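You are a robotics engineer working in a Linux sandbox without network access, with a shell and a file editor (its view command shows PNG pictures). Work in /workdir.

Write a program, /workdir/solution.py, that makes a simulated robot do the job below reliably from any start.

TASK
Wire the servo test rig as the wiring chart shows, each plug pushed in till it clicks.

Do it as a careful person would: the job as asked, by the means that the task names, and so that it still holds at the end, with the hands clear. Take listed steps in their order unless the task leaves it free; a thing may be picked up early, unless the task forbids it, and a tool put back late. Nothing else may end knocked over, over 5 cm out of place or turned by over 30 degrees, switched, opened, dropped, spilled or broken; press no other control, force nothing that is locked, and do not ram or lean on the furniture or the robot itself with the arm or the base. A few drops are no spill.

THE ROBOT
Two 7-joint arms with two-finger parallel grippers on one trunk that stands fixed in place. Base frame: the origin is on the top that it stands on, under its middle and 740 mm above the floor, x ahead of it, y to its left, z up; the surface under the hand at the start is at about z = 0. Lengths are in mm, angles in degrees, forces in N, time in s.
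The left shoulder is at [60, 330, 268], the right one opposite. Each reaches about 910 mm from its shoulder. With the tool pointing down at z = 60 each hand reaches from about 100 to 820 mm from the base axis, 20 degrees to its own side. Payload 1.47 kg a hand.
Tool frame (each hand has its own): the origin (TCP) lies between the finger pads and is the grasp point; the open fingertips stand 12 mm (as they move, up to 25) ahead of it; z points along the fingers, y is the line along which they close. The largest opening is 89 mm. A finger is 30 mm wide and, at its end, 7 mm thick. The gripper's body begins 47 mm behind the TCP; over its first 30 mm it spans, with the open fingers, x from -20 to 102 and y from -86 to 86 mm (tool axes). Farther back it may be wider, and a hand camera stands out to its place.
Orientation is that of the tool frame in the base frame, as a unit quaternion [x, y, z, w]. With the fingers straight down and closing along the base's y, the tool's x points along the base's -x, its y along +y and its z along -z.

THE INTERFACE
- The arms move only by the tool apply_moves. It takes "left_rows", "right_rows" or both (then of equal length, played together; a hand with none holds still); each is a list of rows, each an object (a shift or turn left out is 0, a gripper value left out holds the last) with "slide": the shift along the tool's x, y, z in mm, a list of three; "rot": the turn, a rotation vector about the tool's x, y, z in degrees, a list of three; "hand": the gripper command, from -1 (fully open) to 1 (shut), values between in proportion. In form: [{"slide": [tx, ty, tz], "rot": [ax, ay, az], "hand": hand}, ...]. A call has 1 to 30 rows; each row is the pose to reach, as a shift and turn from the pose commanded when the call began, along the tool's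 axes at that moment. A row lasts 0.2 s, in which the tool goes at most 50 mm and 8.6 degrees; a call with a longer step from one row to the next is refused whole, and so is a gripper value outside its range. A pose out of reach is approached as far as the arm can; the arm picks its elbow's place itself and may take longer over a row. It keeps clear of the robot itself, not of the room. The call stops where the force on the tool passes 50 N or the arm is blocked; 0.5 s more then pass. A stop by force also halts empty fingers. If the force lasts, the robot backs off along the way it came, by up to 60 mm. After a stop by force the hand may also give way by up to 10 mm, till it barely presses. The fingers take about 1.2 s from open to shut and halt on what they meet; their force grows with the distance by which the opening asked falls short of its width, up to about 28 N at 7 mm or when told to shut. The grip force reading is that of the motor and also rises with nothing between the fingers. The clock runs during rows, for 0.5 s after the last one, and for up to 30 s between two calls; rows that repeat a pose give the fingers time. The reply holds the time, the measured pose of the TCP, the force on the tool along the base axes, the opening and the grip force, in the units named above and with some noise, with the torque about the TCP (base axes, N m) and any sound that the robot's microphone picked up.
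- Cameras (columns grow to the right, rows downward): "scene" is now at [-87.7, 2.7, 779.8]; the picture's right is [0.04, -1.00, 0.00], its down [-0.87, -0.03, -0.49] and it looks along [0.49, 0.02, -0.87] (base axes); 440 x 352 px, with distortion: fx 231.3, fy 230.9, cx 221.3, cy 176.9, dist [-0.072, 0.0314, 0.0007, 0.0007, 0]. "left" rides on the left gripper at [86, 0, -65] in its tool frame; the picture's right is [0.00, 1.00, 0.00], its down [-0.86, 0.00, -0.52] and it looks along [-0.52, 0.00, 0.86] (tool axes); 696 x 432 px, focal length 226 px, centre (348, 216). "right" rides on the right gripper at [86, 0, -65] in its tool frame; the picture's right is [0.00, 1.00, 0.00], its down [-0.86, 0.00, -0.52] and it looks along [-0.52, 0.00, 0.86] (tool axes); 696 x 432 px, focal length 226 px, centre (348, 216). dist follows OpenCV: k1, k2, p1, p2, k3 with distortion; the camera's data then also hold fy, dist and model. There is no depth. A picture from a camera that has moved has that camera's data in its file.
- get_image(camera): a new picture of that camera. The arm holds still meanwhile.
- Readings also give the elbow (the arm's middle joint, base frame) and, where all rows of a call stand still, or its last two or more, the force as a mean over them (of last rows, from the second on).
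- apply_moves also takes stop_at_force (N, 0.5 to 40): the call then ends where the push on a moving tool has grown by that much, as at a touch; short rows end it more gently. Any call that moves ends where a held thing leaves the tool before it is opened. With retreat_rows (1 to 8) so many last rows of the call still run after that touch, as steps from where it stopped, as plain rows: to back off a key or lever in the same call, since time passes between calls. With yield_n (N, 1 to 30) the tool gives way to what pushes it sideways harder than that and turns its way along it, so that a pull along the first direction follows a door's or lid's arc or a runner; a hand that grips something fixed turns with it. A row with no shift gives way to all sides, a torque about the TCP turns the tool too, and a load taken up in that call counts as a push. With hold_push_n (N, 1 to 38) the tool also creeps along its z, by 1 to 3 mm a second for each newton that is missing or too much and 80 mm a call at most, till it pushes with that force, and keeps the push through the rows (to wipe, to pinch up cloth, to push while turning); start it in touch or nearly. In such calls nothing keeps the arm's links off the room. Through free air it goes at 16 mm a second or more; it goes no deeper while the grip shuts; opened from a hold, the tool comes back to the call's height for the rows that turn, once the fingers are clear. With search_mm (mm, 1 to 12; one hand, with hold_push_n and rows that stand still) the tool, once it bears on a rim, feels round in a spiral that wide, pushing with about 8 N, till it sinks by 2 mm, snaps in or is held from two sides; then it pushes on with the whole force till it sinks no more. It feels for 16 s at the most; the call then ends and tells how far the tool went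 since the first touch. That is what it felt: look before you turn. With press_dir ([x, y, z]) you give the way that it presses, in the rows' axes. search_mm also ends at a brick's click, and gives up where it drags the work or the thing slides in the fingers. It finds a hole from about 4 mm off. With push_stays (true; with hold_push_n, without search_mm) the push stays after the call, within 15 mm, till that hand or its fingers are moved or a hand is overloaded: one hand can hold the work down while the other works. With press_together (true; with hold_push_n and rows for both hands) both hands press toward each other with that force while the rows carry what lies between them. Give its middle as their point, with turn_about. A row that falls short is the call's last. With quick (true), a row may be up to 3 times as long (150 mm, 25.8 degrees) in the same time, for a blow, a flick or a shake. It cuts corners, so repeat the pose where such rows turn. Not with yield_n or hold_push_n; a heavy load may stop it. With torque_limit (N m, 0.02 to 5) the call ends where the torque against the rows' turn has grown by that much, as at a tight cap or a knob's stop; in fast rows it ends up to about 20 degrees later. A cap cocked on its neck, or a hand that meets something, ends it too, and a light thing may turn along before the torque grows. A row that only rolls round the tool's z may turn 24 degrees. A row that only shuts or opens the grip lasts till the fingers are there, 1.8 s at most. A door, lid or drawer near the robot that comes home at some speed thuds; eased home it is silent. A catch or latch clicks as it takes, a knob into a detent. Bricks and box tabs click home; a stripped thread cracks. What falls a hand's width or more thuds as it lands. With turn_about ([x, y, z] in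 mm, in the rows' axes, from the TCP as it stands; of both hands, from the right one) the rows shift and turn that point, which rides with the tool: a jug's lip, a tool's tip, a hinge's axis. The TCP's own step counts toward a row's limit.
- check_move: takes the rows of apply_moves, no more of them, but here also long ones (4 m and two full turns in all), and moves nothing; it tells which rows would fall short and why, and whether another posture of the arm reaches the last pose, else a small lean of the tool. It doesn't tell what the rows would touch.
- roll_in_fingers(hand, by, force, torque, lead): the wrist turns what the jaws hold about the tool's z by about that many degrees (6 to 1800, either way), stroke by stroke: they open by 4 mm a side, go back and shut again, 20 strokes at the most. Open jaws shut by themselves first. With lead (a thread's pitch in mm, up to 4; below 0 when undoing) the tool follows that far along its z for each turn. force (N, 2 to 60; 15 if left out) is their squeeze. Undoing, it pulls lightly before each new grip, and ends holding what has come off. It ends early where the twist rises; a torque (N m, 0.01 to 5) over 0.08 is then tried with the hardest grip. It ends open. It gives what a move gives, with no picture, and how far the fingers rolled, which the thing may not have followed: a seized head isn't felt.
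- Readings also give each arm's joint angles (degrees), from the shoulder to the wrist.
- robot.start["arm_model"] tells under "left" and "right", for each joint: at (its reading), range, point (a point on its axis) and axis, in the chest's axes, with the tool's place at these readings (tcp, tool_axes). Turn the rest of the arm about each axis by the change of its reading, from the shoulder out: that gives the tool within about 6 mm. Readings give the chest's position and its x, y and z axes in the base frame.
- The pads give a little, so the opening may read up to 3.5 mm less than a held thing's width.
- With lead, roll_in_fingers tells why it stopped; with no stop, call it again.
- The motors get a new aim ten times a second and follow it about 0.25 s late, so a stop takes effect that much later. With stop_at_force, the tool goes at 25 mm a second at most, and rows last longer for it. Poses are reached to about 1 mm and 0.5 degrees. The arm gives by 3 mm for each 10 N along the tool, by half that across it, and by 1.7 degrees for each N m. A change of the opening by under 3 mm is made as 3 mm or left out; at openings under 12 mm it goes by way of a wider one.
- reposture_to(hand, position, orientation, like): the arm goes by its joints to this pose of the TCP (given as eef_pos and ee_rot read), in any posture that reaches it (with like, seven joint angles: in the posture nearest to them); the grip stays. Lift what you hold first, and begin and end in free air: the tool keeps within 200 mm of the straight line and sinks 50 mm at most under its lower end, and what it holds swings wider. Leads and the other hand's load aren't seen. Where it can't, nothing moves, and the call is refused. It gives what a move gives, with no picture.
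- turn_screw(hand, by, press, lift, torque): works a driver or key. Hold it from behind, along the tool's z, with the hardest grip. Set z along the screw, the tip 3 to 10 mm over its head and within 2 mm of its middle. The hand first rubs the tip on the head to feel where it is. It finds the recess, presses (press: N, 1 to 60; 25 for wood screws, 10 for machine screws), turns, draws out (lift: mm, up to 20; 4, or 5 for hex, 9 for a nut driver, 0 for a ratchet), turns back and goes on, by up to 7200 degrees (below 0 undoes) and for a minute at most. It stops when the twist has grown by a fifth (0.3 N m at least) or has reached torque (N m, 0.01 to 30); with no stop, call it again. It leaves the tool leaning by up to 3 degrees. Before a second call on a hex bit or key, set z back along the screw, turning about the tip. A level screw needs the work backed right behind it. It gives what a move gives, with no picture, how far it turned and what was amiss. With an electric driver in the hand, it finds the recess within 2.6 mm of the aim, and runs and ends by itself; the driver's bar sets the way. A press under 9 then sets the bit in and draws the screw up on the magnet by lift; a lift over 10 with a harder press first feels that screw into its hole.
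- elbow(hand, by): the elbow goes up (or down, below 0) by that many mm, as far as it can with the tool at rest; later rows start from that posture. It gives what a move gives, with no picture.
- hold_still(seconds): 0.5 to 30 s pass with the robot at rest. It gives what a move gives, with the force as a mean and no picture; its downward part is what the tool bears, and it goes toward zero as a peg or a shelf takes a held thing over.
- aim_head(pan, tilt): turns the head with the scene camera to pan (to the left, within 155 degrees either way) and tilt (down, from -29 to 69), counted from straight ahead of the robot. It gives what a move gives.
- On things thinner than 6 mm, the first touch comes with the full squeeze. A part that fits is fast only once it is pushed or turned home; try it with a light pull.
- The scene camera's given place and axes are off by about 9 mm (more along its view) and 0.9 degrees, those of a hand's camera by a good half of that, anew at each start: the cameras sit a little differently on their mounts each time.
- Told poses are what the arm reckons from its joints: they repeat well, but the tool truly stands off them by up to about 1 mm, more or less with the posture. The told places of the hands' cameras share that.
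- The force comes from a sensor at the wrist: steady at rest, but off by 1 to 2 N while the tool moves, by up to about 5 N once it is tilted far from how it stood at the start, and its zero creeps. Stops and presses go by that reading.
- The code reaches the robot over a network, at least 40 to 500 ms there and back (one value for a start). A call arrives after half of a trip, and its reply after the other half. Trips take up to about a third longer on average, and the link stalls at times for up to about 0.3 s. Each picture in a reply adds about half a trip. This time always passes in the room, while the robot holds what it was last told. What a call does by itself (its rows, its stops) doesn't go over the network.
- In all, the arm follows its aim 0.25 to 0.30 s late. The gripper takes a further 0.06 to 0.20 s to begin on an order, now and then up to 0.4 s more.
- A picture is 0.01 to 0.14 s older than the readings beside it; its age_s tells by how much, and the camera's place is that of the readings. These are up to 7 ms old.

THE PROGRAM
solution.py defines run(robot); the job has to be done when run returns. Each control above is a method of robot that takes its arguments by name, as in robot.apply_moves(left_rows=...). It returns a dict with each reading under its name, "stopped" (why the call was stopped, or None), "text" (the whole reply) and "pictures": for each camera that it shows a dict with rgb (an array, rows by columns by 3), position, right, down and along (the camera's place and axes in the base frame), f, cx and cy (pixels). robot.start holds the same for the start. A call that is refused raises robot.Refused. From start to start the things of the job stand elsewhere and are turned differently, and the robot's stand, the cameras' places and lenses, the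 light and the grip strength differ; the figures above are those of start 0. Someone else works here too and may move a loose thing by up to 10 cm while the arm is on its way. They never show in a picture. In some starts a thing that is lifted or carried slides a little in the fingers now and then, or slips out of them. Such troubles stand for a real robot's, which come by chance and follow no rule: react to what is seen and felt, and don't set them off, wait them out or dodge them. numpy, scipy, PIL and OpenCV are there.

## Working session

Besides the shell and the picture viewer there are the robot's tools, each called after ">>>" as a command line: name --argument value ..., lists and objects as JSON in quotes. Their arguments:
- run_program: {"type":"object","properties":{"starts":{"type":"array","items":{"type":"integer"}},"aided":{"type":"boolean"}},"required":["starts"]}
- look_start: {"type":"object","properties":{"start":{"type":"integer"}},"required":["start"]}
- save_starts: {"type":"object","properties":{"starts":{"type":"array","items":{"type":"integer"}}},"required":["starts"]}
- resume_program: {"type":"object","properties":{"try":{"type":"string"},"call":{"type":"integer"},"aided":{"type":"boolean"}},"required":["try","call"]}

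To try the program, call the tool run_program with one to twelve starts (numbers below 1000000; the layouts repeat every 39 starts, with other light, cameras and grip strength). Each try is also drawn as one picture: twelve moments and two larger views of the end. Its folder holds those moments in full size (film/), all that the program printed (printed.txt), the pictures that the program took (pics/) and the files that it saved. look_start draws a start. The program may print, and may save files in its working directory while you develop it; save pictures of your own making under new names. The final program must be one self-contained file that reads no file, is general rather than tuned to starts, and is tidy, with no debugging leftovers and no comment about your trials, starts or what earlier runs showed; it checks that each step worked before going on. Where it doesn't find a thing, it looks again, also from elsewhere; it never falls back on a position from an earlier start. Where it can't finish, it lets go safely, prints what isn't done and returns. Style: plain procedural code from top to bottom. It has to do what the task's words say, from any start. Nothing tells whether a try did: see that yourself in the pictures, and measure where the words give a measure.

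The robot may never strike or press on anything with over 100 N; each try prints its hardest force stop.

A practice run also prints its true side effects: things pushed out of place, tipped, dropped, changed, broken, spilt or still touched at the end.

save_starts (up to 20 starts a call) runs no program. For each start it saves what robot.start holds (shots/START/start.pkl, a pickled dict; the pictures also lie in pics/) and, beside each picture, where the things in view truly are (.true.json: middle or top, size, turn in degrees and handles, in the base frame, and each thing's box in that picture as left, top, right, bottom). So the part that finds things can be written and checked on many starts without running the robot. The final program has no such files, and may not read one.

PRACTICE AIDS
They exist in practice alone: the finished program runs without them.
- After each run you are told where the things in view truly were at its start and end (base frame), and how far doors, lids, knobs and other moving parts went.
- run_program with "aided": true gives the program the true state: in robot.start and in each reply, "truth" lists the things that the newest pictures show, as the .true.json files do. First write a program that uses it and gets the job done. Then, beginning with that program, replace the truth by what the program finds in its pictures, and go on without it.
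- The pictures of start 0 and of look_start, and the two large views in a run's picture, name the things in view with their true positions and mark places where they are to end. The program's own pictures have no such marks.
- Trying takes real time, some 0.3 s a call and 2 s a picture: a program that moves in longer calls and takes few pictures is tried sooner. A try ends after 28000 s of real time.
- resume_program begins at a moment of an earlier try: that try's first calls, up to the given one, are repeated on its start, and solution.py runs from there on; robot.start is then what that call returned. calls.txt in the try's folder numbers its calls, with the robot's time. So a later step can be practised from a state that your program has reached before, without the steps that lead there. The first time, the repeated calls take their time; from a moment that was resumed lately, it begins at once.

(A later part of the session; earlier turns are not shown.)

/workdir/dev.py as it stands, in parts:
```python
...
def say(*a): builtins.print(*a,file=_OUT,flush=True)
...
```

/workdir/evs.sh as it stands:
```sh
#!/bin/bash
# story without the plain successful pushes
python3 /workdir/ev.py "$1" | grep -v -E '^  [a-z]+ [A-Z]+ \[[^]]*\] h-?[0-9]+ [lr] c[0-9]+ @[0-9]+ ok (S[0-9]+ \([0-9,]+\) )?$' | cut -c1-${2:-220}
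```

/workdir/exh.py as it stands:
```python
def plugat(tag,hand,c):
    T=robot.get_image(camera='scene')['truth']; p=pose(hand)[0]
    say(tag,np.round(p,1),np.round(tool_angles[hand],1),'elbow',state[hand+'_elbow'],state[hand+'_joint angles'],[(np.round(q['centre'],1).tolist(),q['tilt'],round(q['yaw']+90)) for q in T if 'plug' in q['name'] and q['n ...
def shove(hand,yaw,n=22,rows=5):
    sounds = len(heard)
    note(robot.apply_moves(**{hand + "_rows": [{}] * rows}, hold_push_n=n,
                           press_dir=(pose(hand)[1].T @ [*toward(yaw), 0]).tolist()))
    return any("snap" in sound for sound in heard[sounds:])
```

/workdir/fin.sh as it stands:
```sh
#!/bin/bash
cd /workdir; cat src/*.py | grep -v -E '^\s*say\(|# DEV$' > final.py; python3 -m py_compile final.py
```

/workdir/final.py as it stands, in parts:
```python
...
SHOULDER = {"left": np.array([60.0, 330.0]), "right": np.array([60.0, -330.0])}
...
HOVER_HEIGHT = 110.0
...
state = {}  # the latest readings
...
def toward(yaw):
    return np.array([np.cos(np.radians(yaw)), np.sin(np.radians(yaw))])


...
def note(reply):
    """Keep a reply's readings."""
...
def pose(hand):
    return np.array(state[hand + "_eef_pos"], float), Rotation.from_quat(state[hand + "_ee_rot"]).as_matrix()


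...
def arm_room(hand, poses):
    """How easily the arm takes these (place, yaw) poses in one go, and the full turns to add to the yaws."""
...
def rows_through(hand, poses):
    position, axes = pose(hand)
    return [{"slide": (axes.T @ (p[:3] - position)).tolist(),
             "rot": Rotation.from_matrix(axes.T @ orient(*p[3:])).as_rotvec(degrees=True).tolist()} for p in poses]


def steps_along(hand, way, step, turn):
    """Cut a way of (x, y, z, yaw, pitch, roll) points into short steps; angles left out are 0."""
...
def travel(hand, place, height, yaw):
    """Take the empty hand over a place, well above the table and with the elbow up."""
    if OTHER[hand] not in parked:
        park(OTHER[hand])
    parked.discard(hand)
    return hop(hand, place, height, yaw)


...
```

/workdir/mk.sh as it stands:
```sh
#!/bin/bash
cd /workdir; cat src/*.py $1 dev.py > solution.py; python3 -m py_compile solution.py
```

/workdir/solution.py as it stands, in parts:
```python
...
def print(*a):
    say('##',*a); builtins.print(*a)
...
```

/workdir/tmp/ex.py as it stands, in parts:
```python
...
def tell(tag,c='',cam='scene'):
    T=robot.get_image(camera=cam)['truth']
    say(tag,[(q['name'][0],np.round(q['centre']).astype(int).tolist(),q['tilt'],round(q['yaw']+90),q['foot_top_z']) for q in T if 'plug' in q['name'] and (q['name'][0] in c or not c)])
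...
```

```bash
cd /workdir; grep -H -E "press_on" runs/077*/log.txt | cut -c10-260 | grep follow; grep -h -c "pop" runs/077*/log.txt | tr '\n' ' '; grep -h -c "snap" runs/077*/log.txt | tr '\n' ' '; grep -h "heard" runs/077*/log.txt | grep -o "heard: [a-z ,]*" | sort | uniq -c; grep gaps runs/077_start3060/log.txt | tail -5;  grep gaps runs/077_start3062/log.txt | grep -v PIC| tail -5; ./evs.sh '077_start3057' 150 | head -90; python3 - <<'EOF'
import glob,cv2,numpy as np
def pics(r): return sorted(glob.glob(f'/workdir/runs/{r}/pics/*.png'),key=lambda f:int(f.split('/')[-1].split('_')[0]))
ims=[]
for r,i in (('077_start3060',-5),('077_start3060',-3),('077_start3062',-2),('077_start3065',-1)):
    im=cv2.imread(pics(r)[i])[::-1,::-1]
    im=cv2.resize(im[170:400,180:520],None,fx=2,fy=2,interpolation=cv2.INTER_CUBIC)
    cv2.putText(im,r[-4:]+' '+pics(r)[i].split('/')[-1],(5,20),0,0.6,(255,255,0),2); ims.append(im)
cv2.imwrite('tmp/last.png',np.vstack([np.hstack(ims[:2]),np.hstack(ims[2:])]))
EOF
```

```text
start3062/log.txt:264 follow<glide<press_on<push_in l 421.9 196.2 53.6 yaw 0 pitch 15.4 F -1.0 -0.2 0.3 w 14.0 27.9 j 24 -6 -134 t 535.1  ['stopped in row 9 (left hand): the force on the tool changed by as much as was asked']
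start3062/log.txt:289 follow<glide<press_on<push_in l 425.4 122.5 59.9 yaw 0 pitch -3.6 F -1.2 -0.2 0.1 w 16.8 27.6 j 137 -106 -119 t 588.1  ['stopped in row 9 (left hand): the force on the tool changed by as much as was asked']
0 0 0 0 0 0 0 0 0 0 0 0 10 10 10 10 10 10 10 10 10 10 10 10     120 heard: snap
gaps {'controller CAMERA': np.float64(-0.5), 'camera USB': np.float64(-0.5)}
483 look<view<plug_gaps<check_line PIC 86 left
gaps {'stop OUT': np.float64(1.0), 'controller POWER': np.float64(0.5)}
487 look<view<plug_gaps<check_line PIC 87 left
gaps {'battery OUT': np.float64(0.5), 'stop IN': np.float64(0.5)}
gaps {'shoulder OUT': np.float64(1.0), 'elbow IN': np.float64(0.5)}
gaps {'controller BUS': np.float64(0.0), 'shoulder IN': np.float64(0.0)}
gaps {'controller CAMERA': np.float64(0.0), 'camera USB': np.float64(0.0)}
gaps {'stop OUT': np.float64(0.0), 'controller POWER': np.float64(1.0)}
gaps {'battery OUT': np.float64(0.0), 'stop IN': np.float64(0.5)}
== 077_start3057
S19 (5,13) 
  pinch yellow 41 right -11 [ 219 -209] -143 [ 207 -644] -122 @24 ELBOW#104 ELBOW#105 S26 (5,16) 
  pinch yellow 49 right 1 [171 54] -81 [ 155 -547] -73 @31 S33 (5,16) 
  stop OUT [272 -28] h-44 l c116 @48 
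   !#242 follow<glide<lower<grasp l 269.2 -26.1 38.8 yaw -44 F0.3 0.7 1.6 ['stopped in row 3 (left hand): the force on the tool changed by as much as 
  pinch red 54 left -8 [170 75] 165 [157 -15] 245 @56 gapsNone,None@58 S59 (4,18) 
  controller POWER [326 -63] h-50 l c59 @66 ok S69 (3,17) gapsNone,None@75 S76 (3,17) gapsNone,None@82 S83 (3,19) 
  pinch black 37 right 8 [ 237 -403] 9 [ 155 -154] -75 @88 gapsNone,None@90 S91 (3,18) 
  pinch black 17 right 0 [ 155 -113] -121 [ 233 -410] -75 @96 gapsNone,None@98 S99 (3,18) 
  pinch yellow 49 right 0 [ 151 -544] -78 [ 249 -485] -95 @114 gapsNone,None@116 S117 (2,16) 
  ## All ten plugs have clicked home.
```

View /workdir/tmp/last.png

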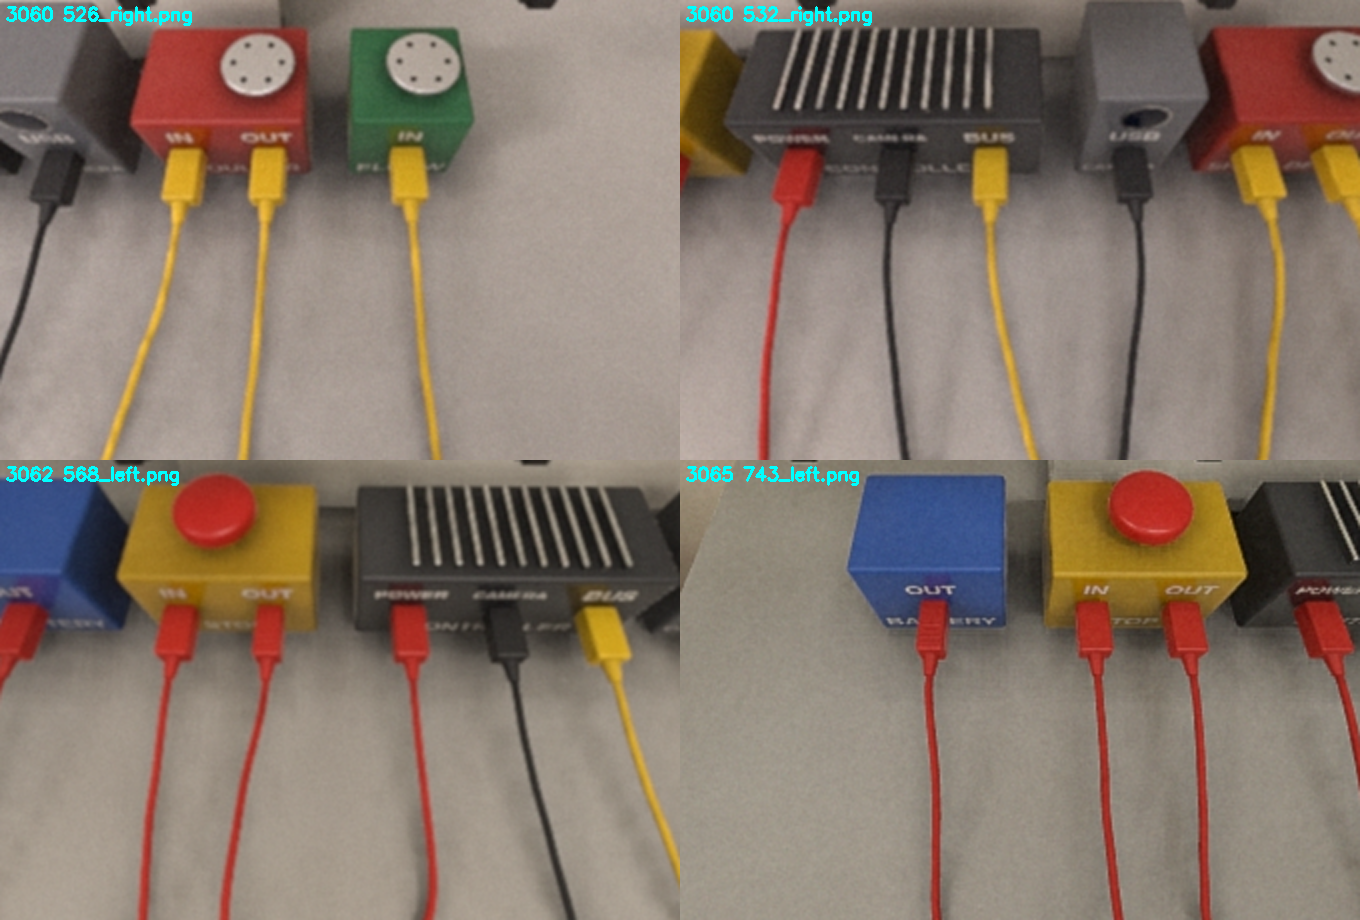

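```bash
cd /workdir && ./fin.sh && cp final.py solution.py && cp final.py tmp/final_077.py && awk 'length>120' solution.py; grep -n -i -E "say\(|DEV|truth|open\(|pickle|debug|start [0-9]" solution.py; python3 - <<'EOF'
import ast,collections
src=open('solution.py').read(); t=ast.parse(src)
loads=collections.Counter(n.id for n in ast.walk(t) if isinstance(n,ast.Name) and isinstance(n.ctx,ast.Load))
tops=[n.name for n in t.body if isinstance(n,(ast.FunctionDef,ast.ClassDef))]+[x.id for n in t.body if isinstance(n,ast.Assign) for tt in n.targets for x in ast.walk(tt) if isinstance(x,ast.Name)]+[a.asname or a.name for n in t.body if isinstance(n,(ast.Import,ast.ImportFrom)) for a in n.names]
print('unused top-level:',[n for n in tops if not loads[n]])
for f in t.body:
    if isinstance(f,ast.FunctionDef):
        st={n.id for n in ast.walk(f) if isinstance(n,ast.Name) and isinstance(n.ctx,ast.Store)}|{a.arg for a in f.args.args}
        ld={n.id for n in ast.walk(f) if isinstance(n,ast.Name) and isinstance(n.ctx,ast.Load)}
        if st-ld-{'_'}: print(f.name,st-ld-{'_'})
EOF
diff <(cat src/*.py | grep -v -E '^\s*say\(|# DEV$') solution.py && echo same; wc -l solution.py
```

```text
unused top-level: ['run']
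same
1263 solution.py
```

>>> run_program --starts '[3106,3068,3069,3109,3071,3072,3073,3074,3075,3078,3079,3081]'

```text
start 3106: the program ran to its end; ended at 2061 s after 1195 calls; force stops 0; side effects: none; picture: runs/078_start3106/film.png
truly, at the start (base frame, mm): power lead middle [241.0, 31.0, 3.0]; power plug middle [348.0, 30.0, 7.0], turned -113.0 degrees; power plug middle [317.0, -44.0, 7.0], turned -113.0 degrees; bus lead middle [256.0, 139.0, 3.0]; bus plug middle [357.0, 179.0, 7.0], turned -90.0 degrees; bus plug middle [357.0, 99.0, 7.0], turned -90.0 degrees; camera lead middle [244.0, -198.0, 4.0]; camera plug middle [346.0, -229.0, 7.0], turned -126.0 degrees; camera plug middle [297.0, -291.0, 7.0], turned -131.0 degrees; power lead middle [288.0, 240.0, 3.0]; power plug middle [356.0, 322.0, 7.0], turned -62.0 degrees; power plug middle [394.0, 252.0, 7.0], turned -62.0 degrees; bus lead middle [232.0, -137.0, 4.0]; bus plug middle [329.0, -91.0, 7.0], turned -85.0 degrees; bus plug middle [336.0, -169.0, 7.0], turned -88.0 degrees; wiring chart middle [626.0, -5.0, 133.0], turned -92.0 degrees
truly, at the end (base frame, mm): power lead middle [332.0, 111.0, 19.0]; power plug middle [428.0, 146.0, 36.0], turned -91.0 degrees; power plug middle [429.0, 73.0, 36.0], turned -90.0 degrees; bus lead middle [302.0, -481.0, 3.0]; bus plug middle [403.0, -444.0, 7.0], turned -97.0 degrees; bus plug middle [400.0, -537.0, 7.0], turned -95.0 degrees; camera lead middle [81.0, -229.0, 3.0]; camera plug middle [170.0, -200.0, 7.0], turned -94.0 degrees; camera plug middle [186.0, -236.0, 7.0], turned -78.0 degrees; power lead middle [332.0, 236.0, 19.0]; power plug middle [429.0, 278.0, 36.0], turned -90.0 degrees; power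 plug middle [429.0, 194.0, 36.0], turned -90.0 degrees; bus lead middle [302.0, -615.0, 3.0]; bus plug middle [404.0, -578.0, 7.0], turned -96.0 degrees; bus plug middle [400.0, -668.0, 7.0], turned -93.0 degrees; spare wheel middle [360.0, -770.0, 13.0], turned 40.0 degrees
Stopped: no plug goes into camera USB or controller CAMERA
Not plugged: controller CAMERA, controller BUS, camera USB, shoulder IN, shoulder OUT, elbow IN

start 3068: the program ran to its end; ended at 911 s after 501 calls; force stops 0; side effects: none; picture: runs/078_start3068/film.png
truly, at the start (base frame, mm): power lead middle [249.0, 74.0, 4.0]; power plug middle [353.0, 84.0, 7.0], turned -111.0 degrees; power plug middle [334.0, 5.0, 7.0], turned -109.0 degrees; bus lead middle [246.0, 160.0, 3.0]; bus plug middle [337.0, 225.0, 7.0], turned -74.0 degrees; bus plug middle [350.0, 148.0, 7.0], turned -72.0 degrees; camera lead middle [193.0, -184.0, 3.0]; camera plug middle [298.0, -168.0, 7.0], turned -103.0 degrees; camera plug middle [279.0, -246.0, 7.0], turned -104.0 degrees; power lead middle [258.0, 332.0, 3.0]; power plug middle [355.0, 377.0, 7.0], turned -88.0 degrees; power plug middle [359.0, 297.0, 7.0], turned -88.0 degrees; bus lead middle [276.0, -107.0, 3.0]; bus plug middle [371.0, -53.0, 7.0], turned -82.0 degrees; bus plug middle [382.0, -132.0, 7.0], turned -82.0 degrees; wiring chart middle [625.0, 50.0, 133.0], turned -90.0 degrees
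truly, at the end (base frame, mm): power lead middle [332.0, 160.0, 19.0]; power plug middle [429.0, 196.0, 36.0], turned -90.0 degrees; power plug middle [429.0, 123.0, 36.0], turned -90.0 degrees; bus lead middle [334.0, -47.0, 20.0]; bus plug middle [430.0, 23.0, 36.0], turned -90.0 degrees; bus plug middle [430.0, -118.0, 36.0], turned -90.0 degrees; camera lead middle [333.0, 11.0, 19.0]; camera plug middle [428.0, 73.0, 36.0], turned -90.0 degrees; camera plug middle [428.0, -51.0, 36.0], turned -90.0 degrees; power lead middle [332.0, 285.0, 19.0]; power plug middle [429.0, 328.0, 36.0], turned -90.0 degrees; power plug middle [429.0, 244.0, 36.0], turned -90.0 degrees; bus lead middle [332.0, -198.0, 19.0]; bus plug middle [430.0, -162.0, 36.0], turned -90.0 degrees; bus plug middle [430.0, -235.0, 36.0], turned -90.0 degrees; spare wheel middle [360.0, -720.0, 13.0], turned 40.0 degrees
All ten plugs have clicked home.

start 3069: the program ran to its end; ended at 986 s after 487 calls; force stops 0; side effects: none; picture: runs/078_start3069/film.png
truly, at the start (base frame, mm): power lead middle [263.0, -38.0, 3.0]; power plug middle [365.0, -5.0, 7.0], turned -94.0 degrees; power plug middle [359.0, -84.0, 7.0], turned -94.0 degrees; bus lead middle [262.0, 62.0, 3.0]; bus plug middle [349.0, 127.0, 7.0], turned -75.0 degrees; bus plug middle [370.0, 49.0, 7.0], turned -75.0 degrees; camera lead middle [289.0, -377.0, 3.0]; camera plug middle [354.0, -293.0, 7.0], turned -60.0 degrees; camera plug middle [395.0, -362.0, 7.0], turned -60.0 degrees; power lead middle [259.0, 215.0, 3.0]; power plug middle [340.0, 285.0, 7.0], turned -71.0 degrees; power plug middle [366.0, 209.0, 7.0], turned -71.0 degrees; bus lead middle [298.0, -160.0, 3.0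]; bus plug middle [399.0, -121.0, 7.0], turned -91.0 degrees; bus plug middle [399.0, -201.0, 7.0], turned -91.0 degrees; wiring chart middle [624.0, -52.0, 133.0], turned -91.0 degrees
truly, at the end (base frame, mm): power lead middle [332.0, 61.0, 19.0]; power plug middle [429.0, 96.0, 36.0], turned -90.0 degrees; power plug middle [429.0, 23.0, 36.0], turned -91.0 degrees; bus lead middle [334.0, -147.0, 21.0]; bus plug middle [430.0, -77.0, 36.0], turned -90.0 degrees; bus plug middle [430.0, -218.0, 36.0], turned -90.0 degrees; camera lead middle [333.0, -89.0, 18.0]; camera plug middle [428.0, -27.0, 36.0], turned -90.0 degrees; camera plug middle [428.0, -151.0, 36.0], turned -90.0 degrees; power lead middle [331.0, 186.0, 18.0]; power plug middle [429.0, 228.0, 36.0], turned -90.0 degrees; power plug middle [428.0, 144.0, 35.0], turned -90.0 degrees; bus lead middle [332.0, -298.0, 19.0]; bus plug middle [430.0, -262.0, 36.0], turned -90.0 degrees; bus plug middle [430.0, -335.0, 36.0], turned -90.0 degrees; spare wheel middle [360.0, -820.0, 13.0], turned 40.0 degrees
All ten plugs have clicked home.

start 3109: the program ran to its end; ended at 876 s after 485 calls; force stops 0; side effects: none; picture: runs/078_start3109/film.png
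truly, at the start (base frame, mm): power lead middle [242.0, 10.0, 3.0]; power plug middle [345.0, 37.0, 7.0], turned -97.0 degrees; power plug middle [335.0, -42.0, 7.0], turned -97.0 degrees; bus lead middle [267.0, 134.0, 3.0]; bus plug middle [371.0, 163.0, 7.0], turned -97.0 degrees; bus plug middle [362.0, 83.0, 7.0], turned -97.0 degrees; camera lead middle [268.0, -216.0, 4.0]; camera plug middle [376.0, -220.0, 8.0], turned -110.0 degrees; camera plug middle [342.0, -291.0, 7.0], turned -115.0 degrees; power lead middle [214.0, 237.0, 3.0]; power plug middle [311.0, 283.0, 7.0], turned -87.0 degrees; power plug middle [315.0, 203.0, 7.0], turned -87.0 degrees; bus lead middle [288.0, -156.0, 4.0]; bus plug middle [375.0, -86.0, 7.0], turned -70.0 degrees; bus plug middle [391.0, -159.0, 7.0], turned -69.0 degrees; wiring chart middle [625.0, 0.0, 133.0], turned -90.0 degrees
truly, at the end (base frame, mm): power lead middle [332.0, 110.0, 19.0]; power plug middle [429.0, 146.0, 36.0], turned -90.0 degrees; power plug middle [429.0, 73.0, 36.0], turned -90.0 degrees; bus lead middle [334.0, -97.0, 21.0]; bus plug middle [431.0, -27.0, 36.0], turned -90.0 degrees; bus plug middle [430.0, -168.0, 37.0], turned -90.0 degrees; camera lead middle [333.0, -39.0, 18.0]; camera plug middle [428.0, 23.0, 35.0], turned -90.0 degrees; camera plug middle [429.0, -101.0, 36.0], turned -90.0 degrees; power lead middle [332.0, 236.0, 19.0]; power plug middle [429.0, 278.0, 36.0], turned -90.0 degrees; power plug middle [429.0, 194.0, 36.0], turned -90.0 degrees; bus lead middle [332.0, -244.0, 19.0]; bus plug middle [430.0, -212.0, 36.0], turned -90.0 degrees; bus plug middle [430.0, -285.0, 36.0], turned -90.0 degrees; spare wheel middle [360.0, -770.0, 13.0], turned 40.0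 degrees
All ten plugs have clicked home.

start 3071: the program ran to its end; ended at 975 s after 486 calls; force stops 0; side effects: none; picture: runs/078_start3071/film.png
truly, at the start (base frame, mm): power lead middle [273.0, 9.0, 3.0]; power plug middle [370.0, 54.0, 7.0], turned -87.0 degrees; power plug middle [374.0, -26.0, 7.0], turned -87.0 degrees; bus lead middle [192.0, 42.0, 4.0]; bus plug middle [291.0, 87.0, 7.0], turned -88.0 degrees; bus plug middle [295.0, 7.0, 7.0], turned -87.0 degrees; camera lead middle [303.0, -244.0, 4.0]; camera plug middle [407.0, -217.0, 8.0], turned -96.0 degrees; camera plug middle [396.0, -291.0, 7.0], turned -94.0 degrees; power lead middle [280.0, 265.0, 3.0]; power plug middle [386.0, 280.0, 7.0], turned -104.0 degrees; power plug middle [367.0, 203.0, 7.0], turned -104.0 degrees; bus lead middle [297.0, -186.0, 4.0]; bus plug middle [357.0, -97.0, 7.0], turned -56.0 degrees; bus plug middle [403.0, -163.0, 7.0], turned -57.0 degrees; wiring chart middle [626.0, 2.0, 133.0], turned -91.0 degrees
truly, at the end (base frame, mm): power lead middle [332.0, 110.0, 19.0]; power plug middle [429.0, 146.0, 36.0], turned -90.0 degrees; power plug middle [429.0, 73.0, 36.0], turned -90.0 degrees; bus lead middle [334.0, -97.0, 20.0]; bus plug middle [430.0, -27.0, 36.0], turned -90.0 degrees; bus plug middle [430.0, -168.0, 36.0], turned -90.0 degrees; camera lead middle [333.0, -39.0, 19.0]; camera plug middle [428.0, 23.0, 36.0], turned -90.0 degrees; camera plug middle [428.0, -101.0, 36.0], turned -90.0 degrees; power lead middle [331.0, 236.0, 18.0]; power plug middle [428.0, 278.0, 35.0], turned -90.0 degrees; power plug middle [429.0, 194.0, 36.0], turned -91.0 degrees; bus lead middle [332.0, -245.0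, 19.0]; bus plug middle [430.0, -212.0, 36.0], turned -90.0 degrees; bus plug middle [430.0, -285.0, 36.0], turned -90.0 degrees; spare wheel middle [360.0, -770.0, 13.0], turned 40.0 degrees
All ten plugs have clicked home.

start 3072: the program ran to its end; ended at 828 s after 486 calls; force stops 0; side effects: none; picture: runs/078_start3072/film.png
truly, at the start (base frame, mm): power lead middle [284.0, 37.0, 3.0]; power plug middle [391.0, 32.0, 7.0], turned -111.0 degrees; power plug middle [360.0, -35.0, 7.0], turned -113.0 degrees; bus lead middle [238.0, 162.0, 3.0]; bus plug middle [352.0, 178.0, 7.0], turned -95.0 degrees; bus plug middle [322.0, 134.0, 7.0], turned -81.0 degrees; camera lead middle [266.0, -303.0, 3.0]; camera plug middle [360.0, -253.0, 7.0], turned -84.0 degrees; camera plug middle [369.0, -332.0, 7.0], turned -84.0 degrees; power lead middle [281.0, 255.0, 3.0]; power plug middle [374.0, 309.0, 7.0], turned -82.0 degrees; power plug middle [385.0, 230.0, 7.0], turned -82.0 degrees; bus lead middle [291.0, -100.0, 3.0]; bus plug middle [399.0, -84.0, 7.0], turned -103.0 degrees; bus plug middle [381.0, -161.0, 7.0], turned -103.0 degrees; wiring chart middle [627.0, -4.0, 133.0], turned -91.0 degrees
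truly, at the end (base frame, mm): power lead middle [332.0, 110.0, 19.0]; power plug middle [429.0, 146.0, 36.0], turned -90.0 degrees; power plug middle [429.0, 73.0, 36.0], turned -90.0 degrees; bus lead middle [335.0, -94.0, 20.0]; bus plug middle [430.0, -27.0, 36.0], turned -90.0 degrees; bus plug middle [430.0, -168.0, 36.0], turned -90.0 degrees; camera lead middle [333.0, -39.0, 18.0]; camera plug middle [428.0, 23.0, 36.0], turned -90.0 degrees; camera plug middle [428.0, -101.0, 36.0], turned -90.0 degrees; power lead middle [332.0, 236.0, 19.0]; power plug middle [429.0, 278.0, 36.0], turned -90.0 degrees; power plug middle [429.0, 194.0, 36.0], turned -90.0 degrees; bus lead middle [332.0, -248.0, 19.0]; bus plug middle [430.0, -212.0, 36.0], turned -90.0 degrees; bus plug middle [430.0, -285.0, 36.0], turned -90.0 degrees; spare wheel middle [360.0, -770.0, 13.0], turned 40.0 degrees
All ten plugs have clicked home.

start 3073: the program ran to its end; ended at 868 s after 497 calls; force stops 0; side effects: none; picture: runs/078_start3073/film.png
truly, at the start (base frame, mm): power lead middle [275.0, -23.0, 3.0]; power plug middle [360.0, 41.0, 7.0], turned -75.0 degrees; power plug middle [381.0, -36.0, 7.0], turned -75.0 degrees; bus lead middle [221.0, 134.0, 3.0]; bus plug middle [326.0, 162.0, 7.0], turned -97.0 degrees; bus plug middle [316.0, 82.0, 7.0], turned -97.0 degrees; camera lead middle [208.0, -229.0, 3.0]; camera plug middle [310.0, -196.0, 7.0], turned -94.0 degrees; camera plug middle [304.0, -276.0, 7.0], turned -94.0 degrees; power lead middle [294.0, 212.0, 3.0]; power plug middle [387.0, 255.0, 7.0], turned -82.0 degrees; power plug middle [398.0, 175.0, 7.0], turned -82.0 degrees; bus lead middle [295.0, -142.0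, 3.0]; bus plug middle [398.0, -120.0, 7.0], turned -96.0 degrees; bus plug middle [390.0, -200.0, 7.0], turned -96.0 degrees; wiring chart middle [630.0, 16.0, 133.0], turned -89.0 degrees
truly, at the end (base frame, mm): power lead middle [332.0, 110.0, 19.0]; power plug middle [429.0, 146.0, 36.0], turned -90.0 degrees; power plug middle [429.0, 73.0, 36.0], turned -90.0 degrees; bus lead middle [334.0, -97.0, 21.0]; bus plug middle [430.0, -27.0, 36.0], turned -90.0 degrees; bus plug middle [430.0, -168.0, 36.0], turned -90.0 degrees; camera lead middle [333.0, -39.0, 18.0]; camera plug middle [428.0, 23.0, 36.0], turned -90.0 degrees; camera plug middle [429.0, -101.0, 36.0], turned -90.0 degrees; power lead middle [332.0, 246.0, 19.0]; power plug middle [429.0, 278.0, 36.0], turned -90.0 degrees; power plug middle [429.0, 194.0, 36.0], turned -90.0 degrees; bus lead middle [332.0, -240.0, 19.0]; bus plug middle [430.0, -212.0, 36.0], turned -90.0 degrees; bus plug middle [430.0, -285.0, 36.0], turned -90.0 degrees; spare wheel middle [360.0, -770.0, 13.0], turned 40.0 degrees
All ten plugs have clicked home.

start 3074: the program ran to its end; ended at 1113 s after 636 calls; force stops 0; side effects: none; picture: runs/078_start3074/film.png
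truly, at the start (base frame, mm): power lead middle [288.0, 76.0, 4.0]; power plug middle [388.0, 124.0, 7.0], turned -93.0 degrees; power plug middle [384.0, 44.0, 7.0], turned -93.0 degrees; bus lead middle [283.0, 129.0, 3.0]; bus plug middle [384.0, 170.0, 7.0], turned -90.0 degrees; bus plug middle [385.0, 90.0, 7.0], turned -90.0 degrees; camera lead middle [266.0, -355.0, 3.0]; camera plug middle [327.0, -268.0, 7.0], turned -57.0 degrees; camera plug middle [371.0, -335.0, 7.0], turned -57.0 degrees; power lead middle [206.0, 182.0, 4.0]; power plug middle [310.0, 204.0, 7.0], turned -101.0 degrees; power plug middle [296.0, 125.0, 8.0], turned -101.0 degrees; bus lead middle [231.0, -154.0, 3.0]; bus plug middle [328.0, -104.0, 7.0], turned -84.0 degrees; bus plug middle [336.0, -183.0, 7.0], turned -84.0 degrees; wiring chart middle [625.0, 0.0, 133.0], turned -90.0 degrees
truly, at the end (base frame, mm): power lead middle [333.0, 98.0, 20.0]; power plug middle [429.0, 146.0, 36.0], turned -90.0 degrees; power plug middle [429.0, 73.0, 36.0], turned -90.0 degrees; bus lead middle [335.0, -97.0, 20.0]; bus plug middle [430.0, -27.0, 36.0], turned -90.0 degrees; bus plug middle [430.0, -168.0, 36.0], turned -90.0 degrees; camera lead middle [333.0, -39.0, 18.0]; camera plug middle [428.0, 23.0, 36.0], turned -90.0 degrees; camera plug middle [428.0, -101.0, 35.0], turned -90.0 degrees; power lead middle [332.0, 236.0, 18.0]; power plug middle [429.0, 278.0, 36.0], turned -90.0 degrees; power plug middle [429.0, 194.0, 36.0], turned -90.0 degrees; bus lead middle [332.0, -248.0, 19.0]; bus plug middle [430.0, -212.0, 36.0], turned -90.0 degrees; bus plug middle [430.0, -285.0, 36.0], turned -90.0 degrees; spare wheel middle [360.0, -770.0, 13.0], turned 40.0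 degrees
No click yet at stop IN.
No click yet at stop IN.
All ten plugs have clicked home.

start 3075: the program ran to its end; ended at 983 s after 523 calls; force stops 0; side effects: none; picture: runs/078_start3075/film.png
truly, at the start (base frame, mm): power lead middle [285.0, -25.0, 3.0]; power plug middle [372.0, 36.0, 7.0], turned -77.0 degrees; power plug middle [390.0, -42.0, 7.0], turned -77.0 degrees; bus lead middle [244.0, 115.0, 3.0]; bus plug middle [339.0, 168.0, 7.0], turned -82.0 degrees; bus plug middle [349.0, 89.0, 7.0], turned -82.0 degrees; camera lead middle [205.0, -158.0, 4.0]; camera plug middle [305.0, -119.0, 7.0], turned -91.0 degrees; camera plug middle [303.0, -200.0, 7.0], turned -91.0 degrees; power lead middle [253.0, 220.0, 3.0]; power plug middle [328.0, 296.0, 7.0], turned -67.0 degrees; power plug middle [359.0, 222.0, 7.0], turned -67.0 degrees; bus lead middle [264.0, -120.0, 3.0]; bus plug middle [365.0, -82.0, 7.0], turned -91.0 degrees; bus plug middle [363.0, -162.0, 7.0], turned -91.0 degrees; wiring chart middle [625.0, 0.0, 133.0], turned -90.0 degrees
truly, at the end (base frame, mm): power lead middle [331.0, 109.0, 19.0]; power plug middle [429.0, 146.0, 36.0], turned -89.0 degrees; power plug middle [429.0, 73.0, 36.0], turned -90.0 degrees; bus lead middle [334.0, -97.0, 21.0]; bus plug middle [430.0, -27.0, 36.0], turned -90.0 degrees; bus plug middle [430.0, -168.0, 36.0], turned -90.0 degrees; camera lead middle [333.0, -39.0, 18.0]; camera plug middle [428.0, 23.0, 36.0], turned -90.0 degrees; camera plug middle [429.0, -101.0, 36.0], turned -90.0 degrees; power lead middle [332.0, 237.0, 19.0]; power plug middle [429.0, 278.0, 36.0], turned -90.0 degrees; power plug middle [428.0, 194.0, 37.0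], turned -91.0 degrees; bus lead middle [332.0, -246.0, 19.0]; bus plug middle [430.0, -212.0, 36.0], turned -90.0 degrees; bus plug middle [430.0, -285.0, 36.0], turned -90.0 degrees; spare wheel middle [360.0, -770.0, 13.0], turned 40.0 degrees
All ten plugs have clicked home.

start 3078: the program ran to its end; ended at 1029 s after 570 calls; force stops 0; side effects: none; picture: runs/078_start3078/film.png
truly, at the start (base frame, mm): power lead middle [229.0, 39.0, 3.0]; power plug middle [340.0, 57.0, 7.0], turned -93.0 degrees; power plug middle [314.0, 6.0, 7.0], turned -86.0 degrees; bus lead middle [283.0, 146.0, 4.0]; bus plug middle [391.0, 170.0, 7.0], turned -94.0 degrees; bus plug middle [375.0, 96.0, 7.0], turned -97.0 degrees; camera lead middle [283.0, -275.0, 3.0]; camera plug middle [373.0, -218.0, 7.0], turned -80.0 degrees; camera plug middle [387.0, -297.0, 7.0], turned -80.0 degrees; power lead middle [290.0, 202.0, 4.0]; power plug middle [349.0, 291.0, 7.0], turned -57.0 degrees; power plug middle [394.0, 225.0, 7.0], turned -56.0 degrees; bus lead middle [253.0, -81.0, 3.0]; bus plug middle [361.0, -116.0, 7.0], turned -125.0 degrees; bus plug middle [305.0, -166.0, 7.0], turned -125.0 degrees; wiring chart middle [629.0, -13.0, 133.0], turned -91.0 degrees
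truly, at the end (base frame, mm): power lead middle [332.0, 110.0, 19.0]; power plug middle [429.0, 146.0, 36.0], turned -90.0 degrees; power plug middle [429.0, 73.0, 36.0], turned -90.0 degrees; bus lead middle [334.0, -97.0, 21.0]; bus plug middle [430.0, -27.0, 36.0], turned -90.0 degrees; bus plug middle [430.0, -168.0, 36.0], turned -90.0 degrees; camera lead middle [333.0, -39.0, 19.0]; camera plug middle [428.0, 23.0, 36.0], turned -89.0 degrees; camera plug middle [428.0, -101.0, 36.0], turned -90.0 degrees; power lead middle [332.0, 236.0, 22.0]; power plug middle [429.0, 194.0, 36.0], turned 90.0 degrees; power plug middle [429.0, 278.0, 36.0], turned 90.0 degrees; bus lead middle [332.0, -248.0, 19.0]; bus plug middle [430.0, -212.0, 36.0], turned -90.0 degrees; bus plug middle [430.0, -285.0, 36.0], turned -90.0 degrees; spare wheel middle [360.0, -770.0, 13.0], turned 40.0 degrees
All ten plugs have clicked home.

start 3079: the program ran to its end; ended at 842 s after 492 calls; force stops 0; side effects: none; picture: runs/078_start3079/film.png
truly, at the start (base frame, mm): power lead middle [267.0, -26.0, 3.0]; power plug middle [349.0, 32.0, 7.0], turned -69.0 degrees; power plug middle [377.0, -43.0, 7.0], turned -69.0 degrees; bus lead middle [253.0, 196.0, 3.0]; bus plug middle [359.0, 173.0, 7.0], turned -124.0 degrees; bus plug middle [315.0, 107.0, 7.0], turned -124.0 degrees; camera lead middle [257.0, -324.0, 3.0]; camera plug middle [315.0, -234.0, 7.0], turned -55.0 degrees; camera plug middle [361.0, -299.0, 7.0], turned -55.0 degrees; power lead middle [293.0, 297.0, 3.0]; power plug middle [397.0, 323.0, 7.0], turned -98.0 degrees; power plug middle [386.0, 243.0, 7.0], turned -98.0 degrees; bus lead middle [208.0, -155.0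, 3.0]; bus plug middle [279.0, -73.0, 7.0], turned -63.0 degrees; bus plug middle [315.0, -144.0, 7.0], turned -63.0 degrees; wiring chart middle [625.0, 0.0, 133.0], turned -90.0 degrees
truly, at the end (base frame, mm): power lead middle [333.0, 124.0, 19.0]; power plug middle [429.0, 146.0, 36.0], turned -90.0 degrees; power plug middle [429.0, 73.0, 36.0], turned -90.0 degrees; bus lead middle [335.0, -100.0, 21.0]; bus plug middle [430.0, -27.0, 36.0], turned -90.0 degrees; bus plug middle [430.0, -168.0, 36.0], turned -90.0 degrees; camera lead middle [333.0, -39.0, 18.0]; camera plug middle [428.0, 23.0, 36.0], turned -90.0 degrees; camera plug middle [429.0, -101.0, 36.0], turned -90.0 degrees; power lead middle [332.0, 236.0, 19.0]; power plug middle [429.0, 278.0, 36.0], turned -90.0 degrees; power plug middle [429.0, 194.0, 36.0], turned -90.0 degrees; bus lead middle [331.0, -250.0, 20.0]; bus plug middle [430.0, -212.0, 36.0], turned -90.0 degrees; bus plug middle [430.0, -285.0, 36.0], turned -90.0 degrees; spare wheel middle [360.0, -770.0, 13.0], turned 40.0 degrees
All ten plugs have clicked home.

start 3081: the program ran to its end; ended at 1002 s after 536 calls; force stops 0; side effects: none; picture: runs/078_start3081/film.png
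truly, at the start (base frame, mm): power lead middle [257.0, 71.0, 3.0]; power plug middle [363.0, 88.0, 7.0], turned -103.0 degrees; power plug middle [345.0, 10.0, 7.0], turned -103.0 degrees; bus lead middle [233.0, 224.0, 4.0]; bus plug middle [343.0, 212.0, 8.0], turned -119.0 degrees; bus plug middle [301.0, 143.0, 7.0], turned -117.0 degrees; camera lead middle [216.0, -237.0, 3.0]; camera plug middle [291.0, -160.0, 7.0], turned -66.0 degrees; camera plug middle [323.0, -234.0, 7.0], turned -66.0 degrees; power lead middle [228.0, 240.0, 5.0]; power plug middle [262.0, 333.0, 7.0], turned -50.0 degrees; power plug middle [344.0, 275.0, 7.0], turned -60.0 degrees; bus lead middle [290.0, -72.0, 3.0]; bus plug middle [394.0, -42.0, 7.0], turned -96.0 degrees; bus plug middle [387.0, -122.0, 7.0], turned -96.0 degrees; wiring chart middle [625.0, 50.0, 133.0], turned -90.0 degrees
truly, at the end (base frame, mm): power lead middle [332.0, 160.0, 19.0]; power plug middle [429.0, 196.0, 36.0], turned -91.0 degrees; power plug middle [429.0, 123.0, 36.0], turned -90.0 degrees; bus lead middle [335.0, -45.0, 21.0]; bus plug middle [430.0, 23.0, 36.0], turned -90.0 degrees; bus plug middle [430.0, -118.0, 36.0], turned -90.0 degrees; camera lead middle [333.0, 11.0, 18.0]; camera plug middle [428.0, 73.0, 36.0], turned -90.0 degrees; camera plug middle [429.0, -51.0, 36.0], turned -90.0 degrees; power lead middle [332.0, 286.0, 19.0]; power plug middle [429.0, 328.0, 36.0], turned -90.0 degrees; power plug middle [429.0, 244.0, 36.0], turned -90.0 degrees; bus lead middle [332.0, -199.0, 19.0]; bus plug middle [430.0, -162.0, 36.0], turned -90.0 degrees; bus plug middle [430.0, -235.0, 36.0], turned -90.0 degrees; spare wheel middle [360.0, -720.0, 13.0], turned 40.0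 degrees
All ten plugs have clicked home.
```

```bash
cd /workdir; ls runs/078_start3106/pics | grep png | sort -n | tr '\n' ' ' | cut -c1-3000; cat runs/078_start3106/pics/$(ls runs/078_start3106/pics | grep json | tail -1)
```

```text
000_left.png 000_right.png 000_scene.png 006_left.png 009_left.png 013_left.png 016_left.png 020_left.png 023_left.png 027_left.png 030_left.png 034_left.png 037_left.png 047_right.png 051_right.png 055_right.png 058_right.png 062_right.png 065_right.png 069_right.png 072_right.png 076_right.png 082_right.png 086_right.png 091_right.png 095_right.png 102_left.png 107_left.png 117_right.png 135_right.png 138_right.png 143_right.png 146_right.png 153_left.png 157_left.png 162_left.png 165_left.png 172_right.png 176_right.png 180_right.png 183_right.png 192_right.png 210_right.png 213_right.png 217_right.png 221_right.png 227_left.png 231_left.png 236_left.png 239_left.png 245_right.png 250_right.png 253_right.png 256_right.png 264_left.png 279_left.png 284_left.png 301_left.png 305_left.png 308_left.png 314_right.png 318_right.png 322_right.png 325_right.png 328_right.png 331_right.png 336_right.png 339_right.png 345_left.png 349_left.png 355_left.png 369_left.png 374_left.png 388_left.png 392_left.png 395_left.png 401_right.png 406_right.png 409_right.png 412_right.png 415_right.png 418_right.png 422_right.png 426_right.png 432_left.png 436_left.png 442_right.png 448_right.png 451_right.png 455_right.png 458_right.png 464_left.png 468_left.png 473_left.png 476_left.png 482_right.png 486_right.png 489_right.png 492_right.png 498_right.png 503_right.png 506_right.png 510_right.png 513_right.png 519_left.png 524_left.png 528_left.png 531_left.png 537_right.png 541_right.png 544_right.png 547_right.png 553_right.png 558_right.png 561_right.png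 565_right.png 568_right.png 574_left.png 578_left.png 583_left.png 586_left.png 592_right.png 596_right.png 599_right.png 602_right.png 607_right.png 613_right.png 616_right.png 620_right.png 623_right.png 629_left.png 633_left.png 637_left.png 640_left.png 647_right.png 651_right.png 654_right.png 657_right.png 662_right.png 667_right.png 670_right.png 675_right.png 678_right.png 684_left.png 688_left.png 692_left.png 695_left.png 701_right.png 705_right.png 708_right.png 711_right.png 717_right.png 722_right.png 725_right.png 729_right.png 732_right.png 738_left.png 742_left.png 746_left.png 749_left.png 756_right.png 760_right.png 763_right.png 766_right.png 771_right.png 776_right.png 779_right.png 783_right.png 786_right.png 793_left.png 797_left.png 801_left.png 804_left.png 810_right.png 814_right.png 817_right.png 820_right.png 825_right.png 831_right.png 834_right.png 838_right.png 841_right.png 847_left.png 851_left.png 855_left.png 858_left.png 864_right.png 868_right.png 872_right.png 875_right.png 880_right.png 885_right.png 888_right.png 892_right.png 895_right.png 901_left.png 905_left.png 909_left.png 912_left.png 919_right.png 923_right.png 926_right.png 929_right.png 934_right.png 939_right.png 942_right.png 946_right.png 949_right.png 955_left.png 960_left.png 964_left.png 967_left.png 973_right.png 977_right.png 980_right.png 983_right.png 988_right.png 993_right.png 996_right.png 1000_right.
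{"position": [151.2, -470.6, 254.6], "right": [-0.0012, 1.0, 0.0021], "down": [0.8554, -0.0, 0.5181], "along": [0.5181, 0.0024, -0.8554], "f": 226.2, "cx": 348.0, "cy": 216.0, "age_s": 0.033}
```

View /workdir/runs/078_start3106/film.png

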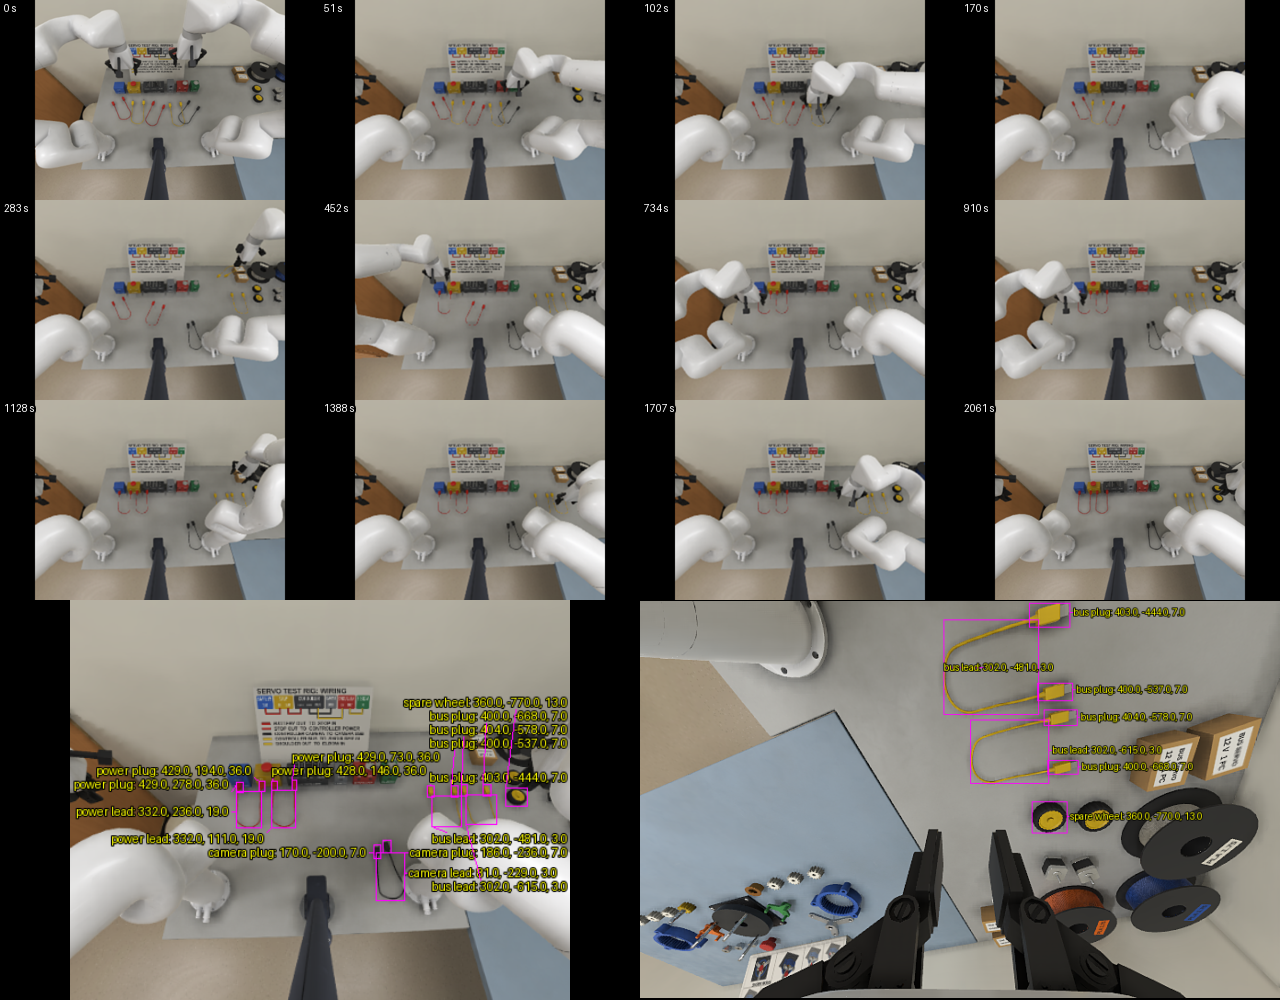

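```bash
cd /workdir && awk '{d=$2-p; p=$2; if ($1>90 && $1<135) printf "%s:%s(%.1f) ", $1, substr($4,1,4), d}' runs/078_start3106/calls.txt; cat > ex21.py <<'EOF'
def run(r):
    global robot
    robot=r; note(r.start)
    tell('now','c')
    for hand in ('right','left'):
        for d in (170,150,130):
            place=SHOULDER['right']+d*toward(50)
            for yaw in ((0,-60) if hand=='right' else (0,60)):
                turns=arm_room(hand,[(place,yaw)])
                ok=travel(hand,place,HOVER_HEIGHT,yaw+turns[1])
                t=robot.check_move(**{hand+'_rows':rows_through(hand,steps_along(hand,[[*place,28,yaw+turns[1]]],20,30))})['text']
                say('   ',hand,d,yaw,round(turns[0]),ok,pose(hand)[0],state[hand+'_joint angles'],t[:300])
EOF
cat exr.py exh.py ex21.py > tmp/ex.py; ./mk.sh tmp/ex.py
```

```text
91:repo(1.9) 92:repo(2.0) 93:appl(1.7) 94:chec(0.1) 95:appl(1.9) 96:hold(1.2) 97:get_(0.1) 98:appl(1.6) 99:appl(2.6) 100:appl(2.0) 101:appl(1.5) 102:appl(4.6) 103:appl(5.9) 104:appl(6.4) 105:appl(1.2) 106:appl(1.5) 107:appl(1.5) 108:repo(5.2) 109:appl(1.9) 110:hold(1.1) 111:get_(0.1) 112:repo(1.7) 113:hold(1.1) 114:get_(0.2) 115:repo(6.3) 116:appl(1.5) 117:hold(1.1) 118:get_(0.2) 119:repo(1.4) 120:hold(1.2) 121:get_(0.1) 122:repo(2.0) 123:repo(1.8) 124:repo(1.9) 125:repo(2.0) 126:hold(1.2) 127:get_(0.3) 128:repo(1.6) 129:appl(1.6) 130:hold(1.1) 131:get_(0.2) 132:repo(9.8) 133:appl(1.3) 134:hold(1.1) 
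```

>>> resume_program --try "078_start3106" --call 108 --aided true

```text
start 3106: the program ran to its end; ended at 217 s after 42 calls; force stops 0; side effects: none; picture: runs/079_start3106/film.png
truly, at the start (base frame, mm): power lead middle [241.0, 31.0, 3.0]; power plug middle [348.0, 30.0, 7.0], turned -113.0 degrees; power plug middle [317.0, -44.0, 7.0], turned -113.0 degrees; bus lead middle [256.0, 139.0, 3.0]; bus plug middle [357.0, 179.0, 7.0], turned -90.0 degrees; bus plug middle [357.0, 99.0, 7.0], turned -90.0 degrees; camera lead middle [244.0, -198.0, 4.0]; camera plug middle [346.0, -229.0, 7.0], turned -126.0 degrees; camera plug middle [297.0, -291.0, 7.0], turned -131.0 degrees; power lead middle [288.0, 240.0, 3.0]; power plug middle [356.0, 322.0, 7.0], turned -62.0 degrees; power plug middle [394.0, 252.0, 7.0], turned -62.0 degrees; bus lead middle [232.0, -137.0, 4.0]; bus plug middle [329.0, -91.0, 7.0], turned -85.0 degrees; bus plug middle [336.0, -169.0, 7.0], turned -88.0 degrees; wiring chart middle [626.0, -5.0, 133.0], turned -92.0 degrees
truly, at the end (base frame, mm): power lead middle [241.0, 31.0, 3.0]; power plug middle [348.0, 30.0, 7.0], turned -113.0 degrees; power plug middle [317.0, -44.0, 7.0], turned -113.0 degrees; bus lead middle [256.0, 139.0, 3.0]; bus plug middle [357.0, 179.0, 7.0], turned -90.0 degrees; bus plug middle [357.0, 99.0, 7.0], turned -90.0 degrees; camera lead middle [81.0, -229.0, 3.0]; camera plug middle [170.0, -200.0, 7.0], turned -94.0 degrees; camera plug middle [186.0, -236.0, 7.0], turned -78.0 degrees; power lead middle [288.0, 240.0, 3.0]; power plug middle [356.0, 322.0, 7.0], turned -62.0 degrees; power plug middle [394.0, 252.0, 7.0], turned -62.0 degrees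; bus lead middle [302.0, -615.0, 3.0]; bus plug middle [404.0, -578.0, 7.0], turned -96.0 degrees; bus plug middle [400.0, -668.0, 7.0], turned -93.0 degrees; wiring chart middle [626.0, -5.0, 133.0], turned -92.0 degrees
```

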